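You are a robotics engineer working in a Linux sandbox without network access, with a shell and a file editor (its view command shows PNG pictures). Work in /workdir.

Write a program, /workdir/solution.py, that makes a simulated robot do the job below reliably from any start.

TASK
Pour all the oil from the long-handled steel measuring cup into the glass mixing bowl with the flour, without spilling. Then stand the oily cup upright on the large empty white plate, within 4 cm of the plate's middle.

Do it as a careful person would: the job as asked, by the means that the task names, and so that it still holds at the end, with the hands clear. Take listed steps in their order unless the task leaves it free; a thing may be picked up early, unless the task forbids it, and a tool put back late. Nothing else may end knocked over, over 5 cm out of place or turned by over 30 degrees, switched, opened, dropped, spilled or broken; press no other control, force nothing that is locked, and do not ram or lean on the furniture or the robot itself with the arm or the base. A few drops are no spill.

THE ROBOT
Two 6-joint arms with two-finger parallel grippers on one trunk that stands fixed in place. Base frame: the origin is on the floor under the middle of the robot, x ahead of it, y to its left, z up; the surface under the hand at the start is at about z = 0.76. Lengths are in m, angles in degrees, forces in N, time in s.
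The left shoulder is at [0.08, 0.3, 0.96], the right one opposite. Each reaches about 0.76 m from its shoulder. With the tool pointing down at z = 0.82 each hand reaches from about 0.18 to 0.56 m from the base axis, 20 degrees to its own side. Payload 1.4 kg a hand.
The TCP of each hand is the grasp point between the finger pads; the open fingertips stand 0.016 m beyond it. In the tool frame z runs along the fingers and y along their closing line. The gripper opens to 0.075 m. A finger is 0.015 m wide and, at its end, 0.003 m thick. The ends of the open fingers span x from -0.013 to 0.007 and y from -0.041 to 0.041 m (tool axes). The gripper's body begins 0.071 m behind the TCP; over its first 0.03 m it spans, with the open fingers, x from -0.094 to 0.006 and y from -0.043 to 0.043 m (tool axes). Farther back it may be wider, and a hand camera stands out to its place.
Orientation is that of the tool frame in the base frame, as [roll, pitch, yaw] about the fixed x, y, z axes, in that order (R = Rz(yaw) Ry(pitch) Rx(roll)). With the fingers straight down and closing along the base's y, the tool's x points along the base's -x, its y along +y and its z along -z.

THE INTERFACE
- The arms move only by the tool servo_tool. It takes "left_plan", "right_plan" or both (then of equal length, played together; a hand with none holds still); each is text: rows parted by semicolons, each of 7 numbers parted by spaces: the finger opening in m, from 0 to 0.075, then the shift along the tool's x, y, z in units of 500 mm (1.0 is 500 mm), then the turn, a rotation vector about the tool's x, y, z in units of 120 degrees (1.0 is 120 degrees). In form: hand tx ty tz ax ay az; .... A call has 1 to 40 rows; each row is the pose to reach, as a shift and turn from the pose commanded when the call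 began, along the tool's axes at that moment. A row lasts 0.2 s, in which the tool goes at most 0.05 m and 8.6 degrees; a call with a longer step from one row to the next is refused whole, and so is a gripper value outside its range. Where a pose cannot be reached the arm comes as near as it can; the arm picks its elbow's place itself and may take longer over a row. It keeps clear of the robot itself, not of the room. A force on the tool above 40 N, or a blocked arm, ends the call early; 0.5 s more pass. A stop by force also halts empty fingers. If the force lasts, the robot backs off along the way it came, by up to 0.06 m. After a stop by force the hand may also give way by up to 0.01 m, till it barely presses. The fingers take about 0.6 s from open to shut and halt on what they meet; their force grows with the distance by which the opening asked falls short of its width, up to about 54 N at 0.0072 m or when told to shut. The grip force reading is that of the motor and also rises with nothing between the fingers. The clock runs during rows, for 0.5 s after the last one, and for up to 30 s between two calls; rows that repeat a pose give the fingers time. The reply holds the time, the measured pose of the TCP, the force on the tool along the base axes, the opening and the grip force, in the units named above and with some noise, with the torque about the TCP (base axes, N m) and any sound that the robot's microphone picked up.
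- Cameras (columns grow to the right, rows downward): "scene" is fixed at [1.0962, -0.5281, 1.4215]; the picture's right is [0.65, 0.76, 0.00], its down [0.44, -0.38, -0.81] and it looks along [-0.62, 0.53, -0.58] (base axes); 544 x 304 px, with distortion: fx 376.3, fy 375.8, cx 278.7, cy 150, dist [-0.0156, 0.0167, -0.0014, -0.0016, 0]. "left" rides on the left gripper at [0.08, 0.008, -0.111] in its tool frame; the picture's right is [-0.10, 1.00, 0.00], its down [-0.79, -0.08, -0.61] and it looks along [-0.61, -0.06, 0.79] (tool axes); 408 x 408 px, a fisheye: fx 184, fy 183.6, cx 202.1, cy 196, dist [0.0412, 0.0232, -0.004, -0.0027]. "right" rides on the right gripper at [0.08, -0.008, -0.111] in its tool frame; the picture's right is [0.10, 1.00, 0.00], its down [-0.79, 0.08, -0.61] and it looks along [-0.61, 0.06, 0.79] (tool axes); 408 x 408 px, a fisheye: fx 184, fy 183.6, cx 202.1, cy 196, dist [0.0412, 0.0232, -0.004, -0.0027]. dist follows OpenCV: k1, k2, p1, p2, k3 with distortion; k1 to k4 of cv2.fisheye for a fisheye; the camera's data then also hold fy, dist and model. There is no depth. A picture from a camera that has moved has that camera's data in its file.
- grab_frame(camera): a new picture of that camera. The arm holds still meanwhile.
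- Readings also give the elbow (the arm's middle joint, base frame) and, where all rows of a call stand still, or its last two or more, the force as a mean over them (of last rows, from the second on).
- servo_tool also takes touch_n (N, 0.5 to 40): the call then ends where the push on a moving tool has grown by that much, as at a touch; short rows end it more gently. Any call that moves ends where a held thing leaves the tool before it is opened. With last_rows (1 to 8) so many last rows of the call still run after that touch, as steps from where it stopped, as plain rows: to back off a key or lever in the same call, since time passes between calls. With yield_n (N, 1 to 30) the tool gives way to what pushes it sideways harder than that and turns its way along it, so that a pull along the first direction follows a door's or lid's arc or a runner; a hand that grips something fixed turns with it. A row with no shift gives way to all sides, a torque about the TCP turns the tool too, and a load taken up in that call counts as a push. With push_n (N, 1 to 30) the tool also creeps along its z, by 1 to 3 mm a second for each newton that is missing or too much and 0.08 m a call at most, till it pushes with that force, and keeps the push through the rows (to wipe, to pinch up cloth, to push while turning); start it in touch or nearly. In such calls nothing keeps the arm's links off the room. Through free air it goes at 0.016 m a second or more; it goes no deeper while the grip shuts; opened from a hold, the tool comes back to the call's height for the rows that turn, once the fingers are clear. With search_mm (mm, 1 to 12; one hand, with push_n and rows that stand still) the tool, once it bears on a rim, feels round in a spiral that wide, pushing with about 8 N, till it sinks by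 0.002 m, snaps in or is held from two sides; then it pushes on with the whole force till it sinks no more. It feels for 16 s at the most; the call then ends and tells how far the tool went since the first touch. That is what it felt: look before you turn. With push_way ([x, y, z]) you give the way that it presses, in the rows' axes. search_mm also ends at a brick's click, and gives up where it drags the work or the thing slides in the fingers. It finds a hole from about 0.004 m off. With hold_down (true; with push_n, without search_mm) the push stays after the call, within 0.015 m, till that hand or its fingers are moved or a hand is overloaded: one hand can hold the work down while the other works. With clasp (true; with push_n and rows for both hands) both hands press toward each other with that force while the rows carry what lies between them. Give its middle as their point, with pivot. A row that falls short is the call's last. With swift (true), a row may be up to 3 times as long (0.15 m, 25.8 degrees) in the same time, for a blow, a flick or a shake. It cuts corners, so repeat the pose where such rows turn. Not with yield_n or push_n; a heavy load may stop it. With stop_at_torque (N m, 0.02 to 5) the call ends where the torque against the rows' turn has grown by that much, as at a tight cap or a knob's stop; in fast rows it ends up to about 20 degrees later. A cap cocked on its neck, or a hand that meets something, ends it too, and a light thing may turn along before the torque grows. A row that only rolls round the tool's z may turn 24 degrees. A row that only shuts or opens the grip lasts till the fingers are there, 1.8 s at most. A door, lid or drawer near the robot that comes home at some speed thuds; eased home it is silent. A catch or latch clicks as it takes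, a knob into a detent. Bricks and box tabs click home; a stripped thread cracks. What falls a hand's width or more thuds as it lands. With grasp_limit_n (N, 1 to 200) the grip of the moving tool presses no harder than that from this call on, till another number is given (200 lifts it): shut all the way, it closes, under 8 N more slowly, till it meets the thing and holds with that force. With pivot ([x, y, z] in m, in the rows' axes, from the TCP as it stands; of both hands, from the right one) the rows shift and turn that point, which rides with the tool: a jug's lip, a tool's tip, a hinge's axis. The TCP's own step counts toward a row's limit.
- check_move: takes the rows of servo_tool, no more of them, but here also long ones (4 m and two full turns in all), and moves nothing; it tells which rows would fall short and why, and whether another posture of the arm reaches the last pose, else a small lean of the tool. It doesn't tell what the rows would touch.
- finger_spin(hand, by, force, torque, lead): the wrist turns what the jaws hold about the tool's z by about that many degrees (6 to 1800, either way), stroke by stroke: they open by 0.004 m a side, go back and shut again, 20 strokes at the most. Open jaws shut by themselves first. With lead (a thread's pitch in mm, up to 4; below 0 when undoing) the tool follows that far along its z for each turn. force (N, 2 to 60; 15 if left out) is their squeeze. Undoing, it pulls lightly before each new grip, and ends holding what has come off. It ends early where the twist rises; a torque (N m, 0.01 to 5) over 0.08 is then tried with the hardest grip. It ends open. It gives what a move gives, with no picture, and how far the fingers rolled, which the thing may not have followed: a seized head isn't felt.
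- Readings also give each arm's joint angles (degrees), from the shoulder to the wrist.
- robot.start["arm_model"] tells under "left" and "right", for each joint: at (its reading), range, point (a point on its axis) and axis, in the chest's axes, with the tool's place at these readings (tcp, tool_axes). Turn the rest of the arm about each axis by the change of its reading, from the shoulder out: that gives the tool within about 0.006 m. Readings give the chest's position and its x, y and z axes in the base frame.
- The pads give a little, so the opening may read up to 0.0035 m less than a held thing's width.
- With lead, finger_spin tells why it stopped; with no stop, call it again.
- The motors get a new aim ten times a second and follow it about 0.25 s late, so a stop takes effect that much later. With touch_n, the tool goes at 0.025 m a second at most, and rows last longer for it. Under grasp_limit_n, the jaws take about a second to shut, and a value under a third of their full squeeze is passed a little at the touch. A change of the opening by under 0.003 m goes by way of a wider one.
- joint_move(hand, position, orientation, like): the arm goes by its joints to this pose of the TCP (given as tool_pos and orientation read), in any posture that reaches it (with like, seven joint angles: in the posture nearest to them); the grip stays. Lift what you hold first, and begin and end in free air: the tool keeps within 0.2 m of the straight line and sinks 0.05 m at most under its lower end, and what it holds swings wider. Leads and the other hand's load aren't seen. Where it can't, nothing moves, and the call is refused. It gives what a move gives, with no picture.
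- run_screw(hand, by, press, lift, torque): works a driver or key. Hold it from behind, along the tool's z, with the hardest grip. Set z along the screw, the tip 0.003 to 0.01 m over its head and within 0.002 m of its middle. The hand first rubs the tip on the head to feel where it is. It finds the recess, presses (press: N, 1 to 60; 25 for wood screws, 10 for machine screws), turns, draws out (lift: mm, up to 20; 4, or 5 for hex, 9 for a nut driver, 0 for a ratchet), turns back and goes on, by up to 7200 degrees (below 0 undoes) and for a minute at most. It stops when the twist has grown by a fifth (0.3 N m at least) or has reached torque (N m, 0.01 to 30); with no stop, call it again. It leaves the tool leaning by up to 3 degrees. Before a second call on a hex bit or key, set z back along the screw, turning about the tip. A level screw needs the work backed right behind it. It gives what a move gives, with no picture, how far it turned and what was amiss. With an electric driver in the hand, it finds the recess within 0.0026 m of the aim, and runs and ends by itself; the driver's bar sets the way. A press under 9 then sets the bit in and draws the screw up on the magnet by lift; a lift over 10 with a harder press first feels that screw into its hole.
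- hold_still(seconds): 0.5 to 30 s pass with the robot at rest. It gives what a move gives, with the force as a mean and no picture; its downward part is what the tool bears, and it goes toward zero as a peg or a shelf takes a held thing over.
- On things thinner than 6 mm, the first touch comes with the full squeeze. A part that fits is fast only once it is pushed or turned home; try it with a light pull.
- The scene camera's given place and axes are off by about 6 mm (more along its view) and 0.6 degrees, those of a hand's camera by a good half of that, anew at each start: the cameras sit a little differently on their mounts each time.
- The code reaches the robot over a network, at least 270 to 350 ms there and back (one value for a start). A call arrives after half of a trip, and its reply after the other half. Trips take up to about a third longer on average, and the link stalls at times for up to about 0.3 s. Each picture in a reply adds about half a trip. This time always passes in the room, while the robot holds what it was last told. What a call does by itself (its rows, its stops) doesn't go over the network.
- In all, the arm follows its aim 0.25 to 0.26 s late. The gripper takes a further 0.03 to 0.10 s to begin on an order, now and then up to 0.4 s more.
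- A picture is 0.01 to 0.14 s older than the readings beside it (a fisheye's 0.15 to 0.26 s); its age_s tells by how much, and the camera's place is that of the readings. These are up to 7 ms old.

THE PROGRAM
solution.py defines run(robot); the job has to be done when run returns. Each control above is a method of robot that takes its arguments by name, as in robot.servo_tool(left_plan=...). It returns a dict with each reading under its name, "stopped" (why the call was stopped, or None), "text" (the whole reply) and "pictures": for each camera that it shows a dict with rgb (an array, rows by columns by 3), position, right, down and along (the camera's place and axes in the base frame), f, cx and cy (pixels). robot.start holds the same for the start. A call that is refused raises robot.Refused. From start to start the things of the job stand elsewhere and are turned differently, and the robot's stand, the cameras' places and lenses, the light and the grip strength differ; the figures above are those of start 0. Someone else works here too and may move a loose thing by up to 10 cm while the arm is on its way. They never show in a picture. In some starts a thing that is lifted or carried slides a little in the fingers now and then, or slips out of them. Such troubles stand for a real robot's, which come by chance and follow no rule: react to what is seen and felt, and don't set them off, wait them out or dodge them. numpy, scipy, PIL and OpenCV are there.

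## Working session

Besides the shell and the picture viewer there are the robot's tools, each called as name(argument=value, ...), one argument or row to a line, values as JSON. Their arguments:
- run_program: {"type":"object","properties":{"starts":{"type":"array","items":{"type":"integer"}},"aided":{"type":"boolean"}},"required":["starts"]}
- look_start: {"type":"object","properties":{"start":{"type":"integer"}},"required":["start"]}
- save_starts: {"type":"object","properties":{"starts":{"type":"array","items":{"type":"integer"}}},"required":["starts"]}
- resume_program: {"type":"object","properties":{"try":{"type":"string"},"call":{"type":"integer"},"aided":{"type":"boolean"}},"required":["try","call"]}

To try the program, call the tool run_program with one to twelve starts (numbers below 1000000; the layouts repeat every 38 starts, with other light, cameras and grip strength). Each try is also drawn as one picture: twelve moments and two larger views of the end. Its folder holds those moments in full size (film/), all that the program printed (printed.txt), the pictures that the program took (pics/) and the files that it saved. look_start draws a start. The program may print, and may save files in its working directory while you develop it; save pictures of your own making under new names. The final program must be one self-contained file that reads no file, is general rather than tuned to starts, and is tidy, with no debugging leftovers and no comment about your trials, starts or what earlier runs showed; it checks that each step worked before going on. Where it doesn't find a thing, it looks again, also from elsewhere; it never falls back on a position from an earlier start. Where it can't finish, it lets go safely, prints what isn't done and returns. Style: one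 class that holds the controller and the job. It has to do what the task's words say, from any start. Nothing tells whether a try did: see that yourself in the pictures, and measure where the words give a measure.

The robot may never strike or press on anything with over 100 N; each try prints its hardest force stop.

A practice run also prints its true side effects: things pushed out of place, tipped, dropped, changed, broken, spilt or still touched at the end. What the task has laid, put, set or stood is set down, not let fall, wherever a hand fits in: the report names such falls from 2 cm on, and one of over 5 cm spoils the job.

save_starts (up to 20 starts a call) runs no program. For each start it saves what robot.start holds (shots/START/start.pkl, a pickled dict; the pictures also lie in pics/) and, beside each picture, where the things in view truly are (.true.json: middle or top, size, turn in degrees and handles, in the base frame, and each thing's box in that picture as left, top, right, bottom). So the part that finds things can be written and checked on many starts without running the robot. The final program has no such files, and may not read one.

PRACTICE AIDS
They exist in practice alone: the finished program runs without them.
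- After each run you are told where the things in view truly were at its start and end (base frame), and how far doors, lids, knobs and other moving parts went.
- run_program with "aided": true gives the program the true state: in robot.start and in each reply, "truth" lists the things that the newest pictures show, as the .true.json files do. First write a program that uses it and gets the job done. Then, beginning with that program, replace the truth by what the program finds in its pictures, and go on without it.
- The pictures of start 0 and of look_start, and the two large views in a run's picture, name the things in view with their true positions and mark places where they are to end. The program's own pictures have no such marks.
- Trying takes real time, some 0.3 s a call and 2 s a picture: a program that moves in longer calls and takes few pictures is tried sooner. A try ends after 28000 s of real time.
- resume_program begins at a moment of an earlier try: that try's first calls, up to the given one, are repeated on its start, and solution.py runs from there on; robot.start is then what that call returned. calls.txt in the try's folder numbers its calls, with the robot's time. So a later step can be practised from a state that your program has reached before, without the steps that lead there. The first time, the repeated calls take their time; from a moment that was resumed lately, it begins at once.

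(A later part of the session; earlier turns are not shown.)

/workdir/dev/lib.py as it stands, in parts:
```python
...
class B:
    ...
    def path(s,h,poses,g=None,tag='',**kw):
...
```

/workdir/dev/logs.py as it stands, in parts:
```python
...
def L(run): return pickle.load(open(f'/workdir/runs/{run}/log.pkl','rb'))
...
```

```bash
cd /workdir; cat dev/p_scene.py dev/p_fit.py dev/p_dev.py
```

```text
# ---------------------------------------------------------------- pictures

CELL = 0.0025
GRID = np.stack(np.meshgrid(np.arange(0.15, 1.05, CELL), np.arange(-0.7, 0.7, CELL), indexing="ij"), -1)


def project(picture, points):
    """Pixels (column, row) of points in the base frame; those out of sight lie far outside the picture."""
    axes = np.array([picture["right"], picture["down"], picture["along"]], float)
    x, y, z = np.moveaxis((points - np.asarray(picture["position"], float)) @ axes.T, -1, 0)
    dist = picture["dist"]
    angle = np.arctan2(np.hypot(x, y), z)
    if picture["model"] == "fisheye":
        scale = angle * np.polyval([*dist[::-1], 1.0], angle ** 2) / np.maximum(np.hypot(x, y), 1e-9)
        u, v, seen = x * scale, y * scale, angle < 1.08
    else:
        x, y = x / np.maximum(z, 1e-3), y / np.maximum(z, 1e-3)
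        r2 = x * x + y * y
        scale = np.polyval([dist[4], dist[1], dist[0], 1.0], r2)
        u = x * scale + 2 * dist[2] * x * y + dist[3] * (r2 + 2 * x * x)
        v = y * scale + 2 * dist[3] * x * y + dist[2] * (r2 + 2 * y * y)
        seen = angle < 1.0
    pixels = np.stack([u * picture["f"] + picture["cx"], v * picture["fy"] + picture["cy"]], -1)
    return np.where(seen[..., None], pixels, -1000.0)


def in_picture(picture, pixels):
    return np.all((pixels >= 0) & (pixels <= np.array(picture["rgb"].shape[1::-1]) - 1), -1)


def sample(image, pixels):
    """Interpolated values of an image at pixels (column, row)."""
    flat = pixels.reshape(-1, 2).astype(np.float32)
    padded = np.concatenate([flat, np.zeros((-len(flat) % 1024, 2), np.float32)]).reshape(-1, 1024, 2)
    values = cv2.remap(image, padded, None, cv2.INTER_LINEAR, borderMode=cv2.BORDER_REPLICATE)
    return values.reshape(-1, *image.shape[2:])[:len(flat)].reshape(pixels.shape[:-1] + image.shape[2:])


def at_height(xy, z):
    xy = np.asarray(xy, float)[..., :2]
    return np.concatenate([xy, np.full(xy.shape[:-1] + (1,), z)], -1)


def balanced(picture):
    """The picture's colours relative to the tablecloth, which is the commonest bright surface."""
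    rgb = picture["rgb"].astype(np.float32)
    pixels = project(picture, at_height(GRID[::4, ::4], TABLE))
    colours = sample(rgb, pixels[in_picture(picture, pixels)])
    light = colours.mean(1)
    low, high = np.percentile(light, [70, 92])
    return rgb / np.maximum(np.median(colours[(light >= low) & (light <= high)], 0), 1.0)


def masked(picture, balls):
    """The picture with the pixels that these balls (x, y, z, radius) cover marked as hidden."""
    hidden = picture["hidden"].copy()
    distances = np.linalg.norm(balls[:, :3] - picture["position"], axis=1)
    for pixel, radius, distance in zip(project(picture, balls[:, :3]), balls[:, 3], distances):
        if distance > 0.1:
            cv2.circle(hidden, tuple(int(value) for value in pixel), int(picture["f"] * radius / distance), 1, -1)
    return dict(picture, hidden=hidden)


def top_down(picture, z):
    """The picture's colours laid onto the level plane at height z, and where it has a good view of that plane."""
    points = at_height(GRID, z)
    pixels = project(picture, points)
    sharp = np.linalg.norm(points - picture["position"], axis=-1) < (0.68 if picture["model"] == "fisheye" else 2.0)
    seen = sharp & in_picture(picture, pixels) & (sample(picture["hidden"], pixels) == 0)
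    return sample(picture["colours"], pixels), seen


def blueness(colours):
    return (colours[..., 2] - colours[..., :2].mean(-1)) / (colours.mean(-1) + 0.05)


def greenness(colours):
    return (colours[..., 1] - colours[..., ::2].mean(-1)) / (colours.mean(-1) + 0.05)


def disc_mean(image, outer, inner=0.0):
    """Mean of a top-down image over the disc or annulus round each cell."""
    n = int(outer / CELL) + 1
    radius = np.hypot(*np.mgrid[-n:n + 1, -n:n + 1]) * CELL
    kernel = ((radius <= outer) & (radius >= inner)).astype(np.float32)
    return signal.fftconvolve(image.astype(np.float32), kernel / kernel.sum(), "same")


def seen_mean(image, seen, outer, inner=0.0):
    """The same mean, over the cells in sight only."""
    return disc_mean(image * seen, outer, inner) / np.maximum(disc_mean(seen, outer, inner), 0.2)


def ring_response(image, seen, radius, softness):
    """For each cell, the share (-1 to 1) of a circle round it across which the image falls outward."""
    slopes = [ndimage.gaussian_filter(image, 1.0, order=order) for order in ((1, 0), (0, 1))]
    weight = ndimage.binary_erosion(seen, iterations=3) / (np.hypot(*slopes) + softness)
    n = int(radius / CELL) + 3
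    offsets = np.mgrid[-n:n + 1, -n:n + 1] * CELL
    distance = np.hypot(*offsets) + 1e-9
    band = np.exp(-0.5 * ((distance - radius) / (0.7 * CELL)) ** 2)
    return sum(signal.fftconvolve(slope * weight, offset / distance * band / band.sum(), "same")
               for slope, offset in zip(slopes, offsets))


def peak(score, least, near=None, within=0.15):
    """Place (x, y) of the highest score, anywhere or near a given place; None if it is under the least."""
    if near is not None:
        score = np.where(np.linalg.norm(GRID - near, axis=-1) < within, score, 0.0)
    cell = np.unravel_index(np.argmax(score), score.shape)
    if score[cell] < least:
        return None
    weights = (np.linalg.norm(GRID - GRID[cell], axis=-1) < 0.015) * np.maximum(score - 0.85 * score[cell], 0)
    return np.tensordot(weights, GRID, 2) / weights.sum()


def plate_score(picture):
    """A large disc, whiter than the cloth and with no food on it."""
    colours, seen = top_down(picture, PLATE_TOP)
    white = colours[..., 2] + 3 * blueness(colours)
    china = disc_mean((white > 1.0) & (colours[..., 2] > 0.7) & seen, PLATE_RADIUS - 0.008)
    food = disc_mean((blueness(colours) < -0.4) & (colours[..., 0] > 0.6) & seen, 0.06)
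    return ring_response(white, seen, PLATE_RADIUS, 0.015) * np.clip(2 * china, 0, 1) - food


def dish_score(picture):
    """A smaller white disc with orange food on it."""
    colours, seen = top_down(picture, DISH_TOP)
    white = colours[..., 2] + 3 * blueness(colours)
    food = disc_mean((blueness(colours) < -0.4) & (colours[..., 0] > 0.6) & seen, 0.05)
    return ring_response(white, seen, DISH_RADIUS, 0.03) * np.clip(5 * food, 0, 1)


def flour_score(picture):
    """A pale round heap that ends on all sides at about the flour's radius."""
    colours, seen = top_down(picture, FLOUR_LEVEL)
    smooth = ndimage.gaussian_filter(colours, (1.3, 1.3, 0))
    pale = np.clip((smooth[..., 2] - 0.45) / 0.3, 0, 1) * np.clip((blueness(smooth) + 0.05) / 0.06, 0, 1)
    heap = seen_mean(pale, seen, FLOUR_RADIUS - 0.004)
    around = seen_mean(pale, seen, FLOUR_RADIUS + 0.028, FLOUR_RADIUS + 0.004)
    outline = np.max([ring_response(smooth[..., 2], seen, FLOUR_RADIUS + more, 0.03) for more in (-0.005, 0, 0.005)], 0)
    outline /= np.maximum(disc_mean(seen, FLOUR_RADIUS + 0.008, FLOUR_RADIUS), 0.6)
    return (heap * (1 + outline) - around) / 1.5 * (disc_mean(seen, FLOUR_RADIUS) > 0.45)


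def mouth_score(picture, rim):
    """The cup's mouth: a dark disc of grey steel and brown oil."""
    colours, seen = top_down(picture, rim)
    light = colours.mean(-1)
    smooth = ndimage.gaussian_filter(colours, (1, 1, 0))
    inside = (colours.max(-1) < 0.68) & (np.abs(greenness(smooth)) < 0.14) & seen
    return ring_response(-light, seen, CUP_RADIUS - 0.001, 0.03) * disc_mean(inside, CUP_RADIUS - 0.006)


def oil_share(picture, middle):
    """The share of the cup's mouth that looks brown rather than grey."""
    points = middle + np.linspace(0.006, CUP_RADIUS - 0.008, 8)[:, None, None] * heading(np.arange(0, 360, 10))
    colours = sample(picture["colours"], project(picture, points))
    steel = np.percentile(blueness(colours), 75)
    return np.mean((blueness(colours) < steel - 0.1) & (colours.mean(-1) < 0.4))


def cap_score(picture):
    """The bottle's pink cap."""
    colours, seen = top_down(picture, BOTTLE_TOP - 0.012)
    pink = (greenness(colours) < -0.5) & (colours[..., 2] > colours[..., 1]) & (colours[..., 0] > 0.25) & seen
    return disc_mean(pink, 0.042)


def clutter(picture):
    """For each cell, the share of a cup-sized patch round it that is seen not to be bare cloth."""
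    colours, seen = top_down(picture, TABLE)
    smooth = ndimage.gaussian_filter(colours, (1, 1, 0))
    cloth = (np.abs(greenness(smooth)) < 0.06) & (np.abs(blueness(smooth)) < 0.15) & (smooth.mean(-1) > 0.4)
    return disc_mean(seen & ~cloth, CUP_RADIUS + 0.01)


# ---------------------------------------------------------------- the cup's pose from its outline

YAWS = np.arange(-180.0, 180.0, 1.5)
HANDLE_TIP = [HANDLE_END - HANDLE_WIDTH / 2, 0.0, -0.001] + HANDLE_WIDTH / 2 * heading(np.linspace(-56, 56, 5))


def handle_edges(pieces):
    """The handle's two long edges in the cup's frame, each cut into curves of five points."""
    edge = np.linspace([0.045, 0.44 * HANDLE_WIDTH, -0.0015], [HANDLE_END - 0.008, HANDLE_WIDTH / 2, -0.001], 5 * pieces)
    return np.concatenate([edge, edge * [1, -1, 1]]).reshape(-1, 5, 3)


def cup_outline(eye):
    """The cup's edges as seen from a point in its frame: short curves (first the 8 of its mouth) and their weights."""
    toward, half = bearing(eye), np.degrees(np.arccos(min(CUP_RADIUS / np.hypot(*eye[:2]), 0.9)))
    share = np.linspace(0.1, 0.9, 5)
    depth = 0.85 * share[:, None]
    radius = CUP_RADIUS + depth * (CUP_FOOT_RADIUS - CUP_RADIUS)
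    mouth = [CUP_RADIUS * heading(toward + 45 * (k + share - 0.5)) for k in range(8)]
    walls = [radius * heading(toward + side * half) - depth * CUP_HEIGHT * UP for side in (-1, 1)]
    foot = [0.031 * heading(toward + side * (10 + 55 * share)) - (CUP_HEIGHT - 0.002) * UP for side in (-1, 1)]
    weights = np.array([1.0] * 8 + [0.8, 0.8, 0.6, 0.6] + [0.8, 1.2, 0.8, 1.2, 1.5])
    return np.array([*mouth, *walls, *foot, *handle_edges(2), HANDLE_TIP]), weights / weights.sum()


def slope_image(picture, blur):
    """Slopes of brightness and of blueness, along the columns and the rows."""
    colours = picture["colours"]
    return np.stack([ndimage.gaussian_filter(channel, blur, order=order) * blur for channel in
                     (colours.mean(-1), 0.7 * blueness(colours)) for order in ((0, 1), (1, 0))], -1)


def edge_steps(picture, slopes, curves, poses, softness):
    """For each pose and curve, how clearly (-1 to 1) brightness and blueness step across the curve."""
    pixels = project(picture, place(poses, curves.reshape(-1, 3))).reshape(poses.shape[:-2] + curves.shape[:2] + (2,))
    tangent = np.gradient(pixels, axis=-2)
    tangent /= np.linalg.norm(tangent, axis=-1, keepdims=True) + 1e-9
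    slope = sample(slopes, pixels) * in_picture(picture, pixels)[..., None]
    across = slope[..., 1::2] * tangent[..., :1] - slope[..., ::2] * tangent[..., 1:]
    size = np.linalg.norm(slope, axis=-1, keepdims=True)
    return (across * np.linalg.norm(across, axis=-1, keepdims=True) / (size + 1e-9) / (size + softness)).mean(-2)


def outline_match(picture, slopes, outline, poses, softness):
    """For each pose, how well (0 to 1) edges of the picture run along the outline; the mouth is best dark inside."""
    curves, weights = outline
    steps = edge_steps(picture, slopes, curves, poses, softness)
    match = np.linalg.norm(steps, axis=-1)
    match[..., :8] = np.maximum(steps[..., :8, 0], 0.5 * match[..., :8])
    return match @ weights


def handle_score(picture, cup):
    """For each of the yaws, how clearly a lone strip of steel with two edges and a tip runs out from the cup."""
    slack = frame(list(itertools.product((-0.003, 0, 0.003), np.linspace(-0.003, 0.003, 5), [0])))
    poses = (cup @ frame(np.zeros(3), turn("z", YAWS - bearing(cup[:3, 0]))))[:, None] @ slack
    around = [np.linspace([first, side * out, 0], [last, side * out, 0], 5) for side in (-1, 1)
              for first, last, out in ((0.135, 0.155, HANDLE_WIDTH / 2), (0.06, 0.115, 1.1 * HANDLE_WIDTH))]
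    steps = edge_steps(picture, slope_image(picture, 0.8), np.array([*handle_edges(3), HANDLE_TIP, *around]), poses, 0.012)
    edges = np.linalg.norm(steps, axis=-1)
    single = edges @ [0.08, 0.035, 0.035, 0.08, 0.035, 0.035, 0.15, -0.075, -0.1, -0.075, -0.1]
    paired = 0.2 * np.minimum(edges[..., :3], edges[..., 3:6]) - 0.15 * np.sum(steps[..., :3, :] * steps[..., 3:6, :], -1)
    surface = np.array(list(itertools.product(np.linspace(0.048, 0.118, 12), (-0.003, 0, 0.003), [0])))
    colours = sample(picture["colours"], project(picture, place(poses, surface)))
    steel = np.clip(0.5 + blueness(colours) / 0.06, 0, 1)
    dyed = np.clip((np.abs(greenness(colours)) - 0.04) / 0.08, 0, 1)
    return (single + paired.mean(-1) + (0.15 * steel - 0.2 * dyed).mean(-1) - 8 * np.abs(slack[:, 1, 3])).max(-1)


def favouring(cup, bonus):
    """A bonus for those of the yaws that lie near this cup's."""
    return bonus * (np.abs(wrap(YAWS - bearing(cup[:3, 0]))) < 25)


def climb(score, start, spread, rounds, count=200):
    """The numbers near a start that score highest, by drawing samples round the best ones again and again."""
    random, mean, scatter = np.random.default_rng(0), np.array(start, float), np.diag(np.square(spread))
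    for _ in range(rounds):
        trials = random.multivariate_normal(mean, scatter, count)
        best = trials[np.argsort(-score(trials))[:count // 8]]
        scatter = 0.3 * scatter + 0.7 * (best - mean).T @ (best - mean) / len(best)
        mean = best.mean(0)
    return mean


def fit_cup(picture, guess, off, askew):
    """(cup pose, match) near a guess that is about so far off (m) and so far askew (degrees)."""
    sight = np.array(picture["position"]) - guess[:3, 3]
    axes = turn("z", bearing(sight)) @ turn("y", -np.degrees(np.arctan2(sight[2], np.hypot(*sight[:2]))))
    outline, usual = cup_outline(sight @ guess[:3, :3]), np.repeat([off, askew], 3)

    def poses(numbers):
        rotation = Rotation.from_rotvec(numbers[..., 3:], degrees=True).as_matrix()
        return frame(guess[:3, 3] + numbers[..., :3] @ axes.T, rotation @ guess[:3, :3])

    def scorer(blur, softness):
        slopes = slope_image(picture, blur)
        return lambda numbers: (outline_match(picture, slopes, outline, poses(numbers), softness)
                                - 0.005 * np.sum((numbers / usual) ** 2, -1))

    coarse, fine = scorer(1.6, 0.015), scorer(0.8, 0.025)
    steps = np.arange(-3 * off, 3.01 * off, 0.003)
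    grid = np.array(list(itertools.product(off * np.arange(-2, 3), steps, steps, [0], [0], [-askew, 0, askew])))
    values, found = coarse(grid), []
    for _ in range(4):
        start = grid[np.argmax(values)]
        values[np.linalg.norm(grid[:, 1:3] - start[1:3], axis=1) < 0.007] = -np.inf
        rough = climb(coarse, start, np.minimum(usual, [0.012, 0.002, 0.002, 2.5, 2.5, 4.0]), 6)
        found.append(climb(fine, rough, [0.004, 0.001, 0.001, 1.2, 1.2, 1.5], 8))
    best = poses(found[np.argmax(fine(np.array(found)))])
    in_view = in_picture(picture, project(picture, place(best, outline[0]))).mean(-1) @ outline[1]
    return best, outline_match(picture, slope_image(picture, 1.0), outline, best, 0.012) / max(in_view, 0.75)




# ================= DEV ONLY
import pickle, traceback, time
np.set_printoptions(precision=1, suppress=True, linewidth=200)
LOG = []; STACK = []; OUT = []; EXTRA = True
def say(*a): OUT.append(' '.join(str(x) for x in a))
class Rec:
    def __init__(s, r): s.r = r; s.start = r.start; s.Refused = r.Refused; s.last = r.start; s.job = None; s.n = 0; s.truth = {}
    def __getattr__(s, name):
        def call(**kw):
            o = getattr(s.r, name)(**kw); s.n += 1
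            if 'time_s' in o and 'left_tool_pos' in o: s.last = o
            for t in o.get('truth', []): s.truth[t['name']] = t
            j = s.job
            LOG.append(dict(n=s.n, call=name, kw=kw, out=o, last={k: v for k, v in s.last.items() if k not in ('pictures', 'arm_model')}, stack=list(STACK),
                            state=pickle.loads(pickle.dumps({k: v for k, v in vars(j).items() if k not in ('robot', 'reading', 'scene')}))))
            if o.get('stopped'): say('  STOP', s.n, o['stopped'])
            return o
        return call
def true_cup(job):
    c = job.robot.truth.get('measuring cup')
    return f"TRUE {np.array(c['centre'])*1e3} yaw {c['yaw']} tilt {c['tilt']} h {np.array(c['handles'][0])*1e3}" if c else ''
def wrapm(name, after=None, before=None):
    f = getattr(Job, name)
    def g(self, *a, **k):
        STACK.append(name)
        if before: before(self, *a)
        try: r = f(self, *a, **k)
        finally: STACK.pop()
        if after: after(self, r, *a)
        return r
    setattr(Job, name, g)
def head(self): return f"{self.robot.n:3d} t{self.reading['time_s']:.0f} {'/'.join(STACK[1:])}"
def a_play(self, r, side, poses):
    P = self.pose(side); G = poses[-1]
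    say(head(self), side[0], len(poses), 'pos', P[:3, 3] * 1e3, 'err', (P - G)[:3, 3] * 1e3, Rotation.from_matrix(P[:3, :3] @ G[:3, :3].T).as_rotvec(degrees=True), 'op %.1f' % (1e3 * self.reading[side + '_opening']), 'dr', self.droop[side][1:4], 'F', self.reading[side + '_wrist_force'])
def a_survey(self, r, *a): say(head(self), 'survey', {k: (v * 1e3).round().tolist() for k, v in self.things.items()}, 'missing', set(THINGS) - set(r), true_cup(self))
def a_sight(self, r, side, *a): say(head(self), 'sight', r, 'cup', self.cup[:3, 3] * 1e3, '%.1f' % bearing(self.cup[:3, 0]), 'offsets', self.offsets[side], 'shift', self.scene_shift * 1e3, true_cup(self))
def a_mouth(self, r, cup): say(head(self), 'mouth', None if r is None else ((r - cup[:3, 3]) * 1e3, 'oil %.2f' % oil_share(self.scene, r)))
def a_things(self, r, p): say(head(self), 'things', p['model'][:4], {k: (v * 1e3).round().tolist() for k, v in r.items()}) if p['model'] == 'fisheye' else 0
_rec = reconcile
def reconcile(*a):
    r = _rec(*a); say('      misfit %.2f' % r[2]); return r
def a_find(self, r, *a): say(head(self), 'find_cup', None if r is None else (r[:3, 3] * 1e3, bearing(r[:3, 0])))
def b_take(self, side, grip): 
    t = self.cup @ grip; m = f"take {side} {'handle' if by_handle(grip) else 'rim'} az {bearing(t[:3, 2]):.0f} tilt {np.degrees(np.arccos(-t[2, 2])):.0f}"; say(head(self), m); print(m, end='; ')
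def snap(self, *a):
    if EXTRA and self.side:
        STACK.append('snap'); self.robot.grab_frame(camera=self.side); self.robot.grab_frame(camera='scene'); STACK.pop()
        c = self.pose(self.side) @ np.linalg.inv(self.grip)
        say(head(self), 'snap believed', place(c, np.array([[.0435, 0, -.026]]))[0] * 1e3, '%.0f' % bearing(c[:3, 0]), 'tilt %.0f' % np.degrees(np.arccos(min(1, c[2, 2]))), true_cup(self))
_fit = fit_cup
_hs = handle_score
def handle_score(p, c):
    r = _hs(p, c); k = np.argmax(r); say('      match h%.2f@%.0f/%.2f' % (r[k], YAWS[k], r[np.abs(wrap(YAWS - YAWS[k])) > 20].max())); return r
def fit_cup(*a, **k):
    r = _fit(*a, **k); say('      match %.2f moved %.0f' % (r[1], 1e3 * apart(r[0], a[1])[0])); return r
for n in [n for n in vars(Job) if not n.startswith('_') and n not in ('run', 'work', 'pose', 'read_pose', 'read_joints', 'posts', 'held_cup', 'to_pour', 'pinches')]:
    wrapm(n, dict(play=a_play, survey=a_survey, sight_cup=a_sight, find_cup=a_find, find_mouth=a_mouth, find_things=a_things, travel=lambda s, r, side, *a: snap(s) if side == s.side else 0, take=snap, lower=snap, pour=snap).get(n), dict(take=b_take).get(n))
def run(robot):
    rec = Rec(robot); job = Job(rec); rec.job = job
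    LOG.append(dict(n=0, call='start', out=robot.start))
    try: job.run()
    except Exception: say(traceback.format_exc()); print(traceback.format_exc()[-600:])
    finally:
        pickle.dump(LOG, open('log.pkl', 'wb')); open('trace.txt', 'w').write('\n'.join(OUT))
```

```bash
cd /workdir; cat dev/t_flat.py; cat dev/x_hand.py; cat dev/tr.sh dev/summ.py dev/logs.py; ls runs | tail -30; cat dev/common.py
```

```text
import time,sys
exec(''.join(open(f).read() for f in ('p_head.py','p_scene.py','p_fit.py','p_arm.py','p_plan.py')))
from common import *
np.set_printoptions(precision=2,suppress=True,linewidth=200)
NAMES=[f"{'R' if h<0 else 'L'}{a}" for h in (-1,1) for a in (0,20,40,65,90,115)]
for s in range(38):
    c=named(s,'measuring cup'); cup=standing(np.array(c['centre'])-.0435*heading(c['yaw']),c['yaw'])
    g=lambda n:np.array(named(s,n)['centre'][:2]) if named(s,n) else np.array([.83,-.05])
    bowl,plate=g('glass mixing bowl'),g('side plate')
    posts=[(*bowl,BOWL_RADIUS,BOWL_TOP),(*plate,PLATE_RADIUS,PLATE_TOP),(*g('plate'),DISH_RADIUS,DISH_TOP),(*g('oil bottle'),BOTTLE_RADIUS,BOTTLE_TOP)]
    po=np.array([[best_pour(h,G,bowl,posts)[0] for G in HANDLE_GRIPS] for h in SIDES]); out=f"{s:2d} y{c['yaw']:4.0f}"
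    for DIP in (8,12,16):
        st=np.array([[best_stand(h,G,plate,posts)[0] for G in HANDLE_GRIPS] for h in SIDES]); tk=np.array([pick_ease(h,cup,HANDLE_GRIPS,posts) for h in SIDES])
        v=np.minimum(np.minimum(po,st),tk); k=np.unravel_index(v.argmax(),v.shape); k2=np.unravel_index(tk.argmax(),v.shape)
        out+=f" | {SIDES[k[0]][0]}{NAMES[k[1]]:4s} t{tk[k]:5.2f} p{po[k]:5.2f} s{st[k]:5.2f}"+(f" [{SIDES[k2[0]][0]}{NAMES[k2[1]]} {tk.max():.2f}]" if v.max()<.1 else '')
    print(out)

def work(self):
    for side in SIDES: self.rise(side)
    self.park(); self.survey()
    for hand in (1, -1):
        goal = frame([0.5, 0.12, 1.0], aim(-20, 90) @ turn("z", 90 * hand))
        self.travel("left", goal, 0.005)
        self.opening["left"] = 0.03; self.set_fingers("left", 0.03)
        for pos, az, tilt in (([0.40, -0.03, 1.0], 40, 52), ([0.50, -0.02, 1.0], 70, 52)):
            self.travel("right", frame(pos, aim(az, tilt)), 0.02)
            self.look("right")
        self.travel("right", PARKED["right"], 0.03)
        self.look("scene")
Job.work = work
#!/bin/bash
# tr.sh run [from to]: compact trace
f=/workdir/runs/$1/trace.txt
if [ -n "$2" ]; then awk -v a=$2 -v b=$3 '{n=$1+0} ($1 ~ /^[0-9]+$/ ){cur=n} (cur>=a && cur<=b)' $f | sed -E 's/ F \[.*//; s/ +/ /g; s/\/follow//; s/ h \[.*//; s/np.float64//; s/array//; s/\.0([],])/\1/g' | cut -c1-200
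else grep -E " sight |snap|find_cup|STOP|match|misfit|mouth|things fish| take (left|right)|set_fingers|Error" $f | sed -E 's/ F \[.*//; s/ +/ /g; s/np.float64//; s/array//; s/ h \[.*//; s/ err .* op/ op/; s/ dr .*//; s/snap believed//; s/\.0([],])/\1/g; s/ ([a-z_]+\/)+/ /' | awk '/^ (match|misfit)/{printf "%s;",$0; next}{print}' | cut -c1-260; fi
# summ.py RUNPREFIX : one line per try: final distances, max in-hand tilt, stops, failed sightings
from logs import *
import sys,re
for f in sorted(glob.glob(f'/workdir/runs/{sys.argv[1]}*/log.pkl')):
    run=f.split('/')[-2]; l=L(run); tr=open(f.replace('log.pkl','trace.txt')).read(); T={}
    for e in l:
        for t in e['out'].get('truth',[]): T[t['name']]=t
    o=run
    if T:
        c=T['measuring cup']; P=np.array(T['side plate']['centre'][:2]); m=np.array(c['centre'][:2])
        o+=' mid %.0f axis %.0f tilt %d'%(1e3*np.linalg.norm(m-P),1e3*np.linalg.norm(m-.0435*heading(c['yaw'])[:2]-P),c['tilt'])
        o+=' maxtilt@plate %s'%[tcup(e)['tilt'] for e in frames(l) if 'set_on_plate' in e['stack'] and tcup(e)][-1:]
    o+=' stops %d badsight %d lookouts %d pours %d'%(tr.count('STOP'),tr.count('sight False'),len(re.findall('search things fish',tr)),l[-1]['state']['pours'])
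    o+=' match %.2f'%min([float(x) for x in re.findall(r'match (0\.\d+)',tr)]+[9])+' misfit %.2f'%max([float(x) for x in re.findall(r'misfit (\d\.\d+)',tr)]+[0])
    print(o)
import pickle,numpy as np,cv2,glob,os
def L(run): return pickle.load(open(f'/workdir/runs/{run}/log.pkl','rb'))
def pic(e): return list(e['out']['pictures'].values())[0]
def tcup(e):
    c=[t for t in e['out'].get('truth',[]) if t['name']=='measuring cup']; return c[0] if c else None
def zoom(p,c,r,S=400,flip=None):
    k=S/(2*r); M=np.array([[k,0,-k*(c[0]-r)],[0,k,-k*(c[1]-r)]]); im=cv2.warpAffine(np.ascontiguousarray(p['rgb'][...,::-1]),M,(S,S),flags=cv2.INTER_CUBIC)
    return np.ascontiguousarray(im[::-1,::-1]) if p['model']=='fisheye' else im
def label(im,t):
    im=np.ascontiguousarray(im); cv2.putText(im,t,(3,14),0,.45,(0,0,0),3); cv2.putText(im,t,(3,14),0,.45,(0,255,255),1); return im
def sheet(I,n=4,f='/workdir/out/a.png'):
    I=list(I)+[0*I[0]]*(-len(I)%n); cv2.imwrite(f,np.vstack([np.hstack(I[k:k+n]) for k in range(0,len(I),n)]))
exec(''.join(open('/workdir/dev/'+f).read() for f in ('p_head.py','p_scene.py','p_fit.py','p_arm.py','p_plan.py')))
np.set_printoptions(precision=1,suppress=True,linewidth=200)
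def cupzoom(e,run='',r=None,S=400):
    p=pic(e); c=tcup(e)
    px=project(p,np.array([c['centre']]))[0] if c else np.array([200,150])
    return label(zoom(p,px,r or (90 if p['model']=='fisheye' else 45),S),f"{run} {e['n']} {'/'.join(e['stack'][1:])}")
def frames(l): return [e for e in l[1:] if e['call']=='grab_frame']
def readpose(last,side): return frame(last[side+'_tool_pos'],Rotation.from_euler('xyz',last[side+'_orientation'],degrees=True).as_matrix())
def truecup(c): return standing(np.array(c['centre'])-.0435*heading(c['yaw']),c['yaw'],c['foot_top_z'][1])
def sights(pat='0[1-9]*'):
    out=[]
    for f in sorted(glob.glob(f'/workdir/runs/{pat}/log.pkl')):
        run=f.split('/')[-2]
        for e in frames(L(run)):
            if 'sight_cup' in e['stack'] and tcup(e):
                p=dict(pic(e)); p['colours']=balanced(p); side=e['kw']['camera']
                out.append(dict(run=run,n=e['n'],p=p,side=side,hand=readpose(e['last'],side),cup=truecup(tcup(e)),e=e))
    return out
def overlay(p,pose,r=60,S=400,curves=None):
    c=project(p,place(pose,np.array([[.03,0,-.015]])))[0]; k=S/(2*r)
    M=np.array([[k,0,-k*(c[0]-r)],[0,k,-k*(c[1]-r)]]); im=cv2.warpAffine(np.ascontiguousarray(p['rgb'][...,::-1]),M,(S,S),flags=cv2.INTER_CUBIC)
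    for pts in cup_outline((np.array(p['position'])-pose[:3,3])@pose[:3,:3])[0]:
        for q in project(p,place(pose,pts)): cv2.circle(im,tuple(int(round(v)) for v in M@[*q,1]),1,(0,0,255),-1)
    return np.ascontiguousarray(im[::-1,::-1]) if p['model']=='fisheye' else im
011_start23
011_start3
011_start39
011_start4
011_start75
011_start8
011_start9
012_start0
012_start1
012_start33
012_start6
013_start0
013_start14
013_start15
013_start16
013_start18
013_start34
013_start37
013_start5
014_start17
014_start19
014_start20
014_start21
014_start28
014_start32
014_start38
014_start43
014_start5
014_start77
015_start16
import pickle, json, numpy as np, cv2, glob, os
def load(s):
    d=pickle.load(open(f'/workdir/shots/{s}/start.pkl','rb'))
    return d
def truth(s,cam=None):
    out={}
    L=[]
    for c in (['scene','left','right'] if cam is None else [cam]):
        for t in json.load(open(f'/workdir/shots/{s}/pics/000_{c}.true.json'))['things']:
            k=(t['name'],tuple(t['centre']))
            if k not in out: out[k]=t; L.append(t)
    return L
def named(s,n):
    for t in truth(s):
        if t['name']==n: return t
```

```bash
cd /workdir; grep -h STOP runs/*/trace.txt | sort | uniq -c | sort -rn | head; grep -h -B1 -A1 STOP runs/014_start17/trace.txt runs/013_start*/trace.txt | cut -c1-220 | head -20; python3 - <<'E'
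import sys; sys.path.insert(0,'dev')
from logs import *
l=L('014_start20')
for e in l[1:]:
    if e['call']=='servo_tool' and e['out']['left_opening']<0.02: print(e['n'],e['out']['left_opening'],e['out']['left_grasp_force'],end=' | ')
l=L('014_start17')
print()
for e in l[1:]:
    if e['out'].get('stopped'): print(e['out']['text'])
E
```

```text
      1   STOP 77 time_s: 157.1
      1   STOP 26 stopped in row 20 (left hand): the held thing left the tool; the commanded pose is now the measured one
      1   STOP 24 stopped in row 16 (left hand): the held thing left the tool; the commanded pose is now the measured one
      1   STOP 24 stopped in row 11 (left hand): the held thing left the tool; the commanded pose is now the measured one
      1   STOP 23 time_s: 50.0
 23 t48  survey {'plate': [743.0, 237.0], 'bowl': [641.0, -189.0], 'dish': [517.0, -37.0], 'bottle': [470.0, -193.0]} missing set() TRUE [628.  68. 821.] yaw 135.0 tilt 4 h [595. 101. 848.]
  STOP 24 stopped in row 16 (left hand): the held thing left the tool; the commanded pose is now the measured one
 25 t58 recover/let_go/set_fingers l 5 pos [618.5 -28.1 966.2] err [-0.6  0.4 -1. ] [0.1 0.2 0. ] op 42.6 dr [ 0.  -0.1 -0.1] F [-2.0, 0.4, -1.5]
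18 0.0169 58.0 | 19 0.0169 57.7 | 20 0.0169 58.1 | 24 0.0 41.3 | 39 0.0168 58.2 | 40 0.0168 57.9 | 41 0.0168 58.0 | 45 0.0004 58.1 | 49 0.0004 58.0 | 50 0.0004 57.5 | 53 0.0004 57.8 | 54 0.0004 57.8 | 55 0.0004 58.1 | 56 0.0004 57.7 | 57 0.0004 58.0 | 58 0.0004 58.0 | 59 0.0004 58.2 | 60 0.0004 57.3 | 62 0.0004 57.9 | 63 0.0004 57.7 | 64 0.0004 57.8 | 65 0.0004 57.8 | 
time_s: 55.3
left_tool_pos: [0.6172, -0.0286, 0.9651]
left_orientation: [173.6, 60.3, 119.6]
left_wrist_force: [3.8, -2.6, 0.8]
left_torque: [0.0, 0.0, 0.02]
left_opening: 0.0
left_grasp_force: 36.6
left_joint angles: [25.7, 49.0, 0.0, 56.6, 16.9, 66.5, -17.9]
left_elbow: [0.2584, 0.2033, 1.1358]
right_tool_pos: [0.3286, -0.4196, 1.0795]
right_orientation: [179.9, 30.0, 159.8]
right_wrist_force: [-0.5, -0.2, 0.5]
right_torque: [-0.02, 0.04, 0.0]
right_opening: 0.0423
right_grasp_force: 0.0
right_joint angles: [-24.7, -9.5, 0.0, 92.6, 67.0, 87.6, -3.9]
right_elbow: [0.0388, -0.2889, 1.2216]
left joints allow a turn about the tool's z of: [100.0, -130.0]
chest position: [0.0, -0.0, 0.9599]
chest axes: [[1.0, -0.0001, 0.0], [0.0001, 1.0, 0.0], [0.0, 0.0, 1.0]]
stopped in row 16 (left hand): the held thing left the tool; the commanded pose is now the measured one
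```

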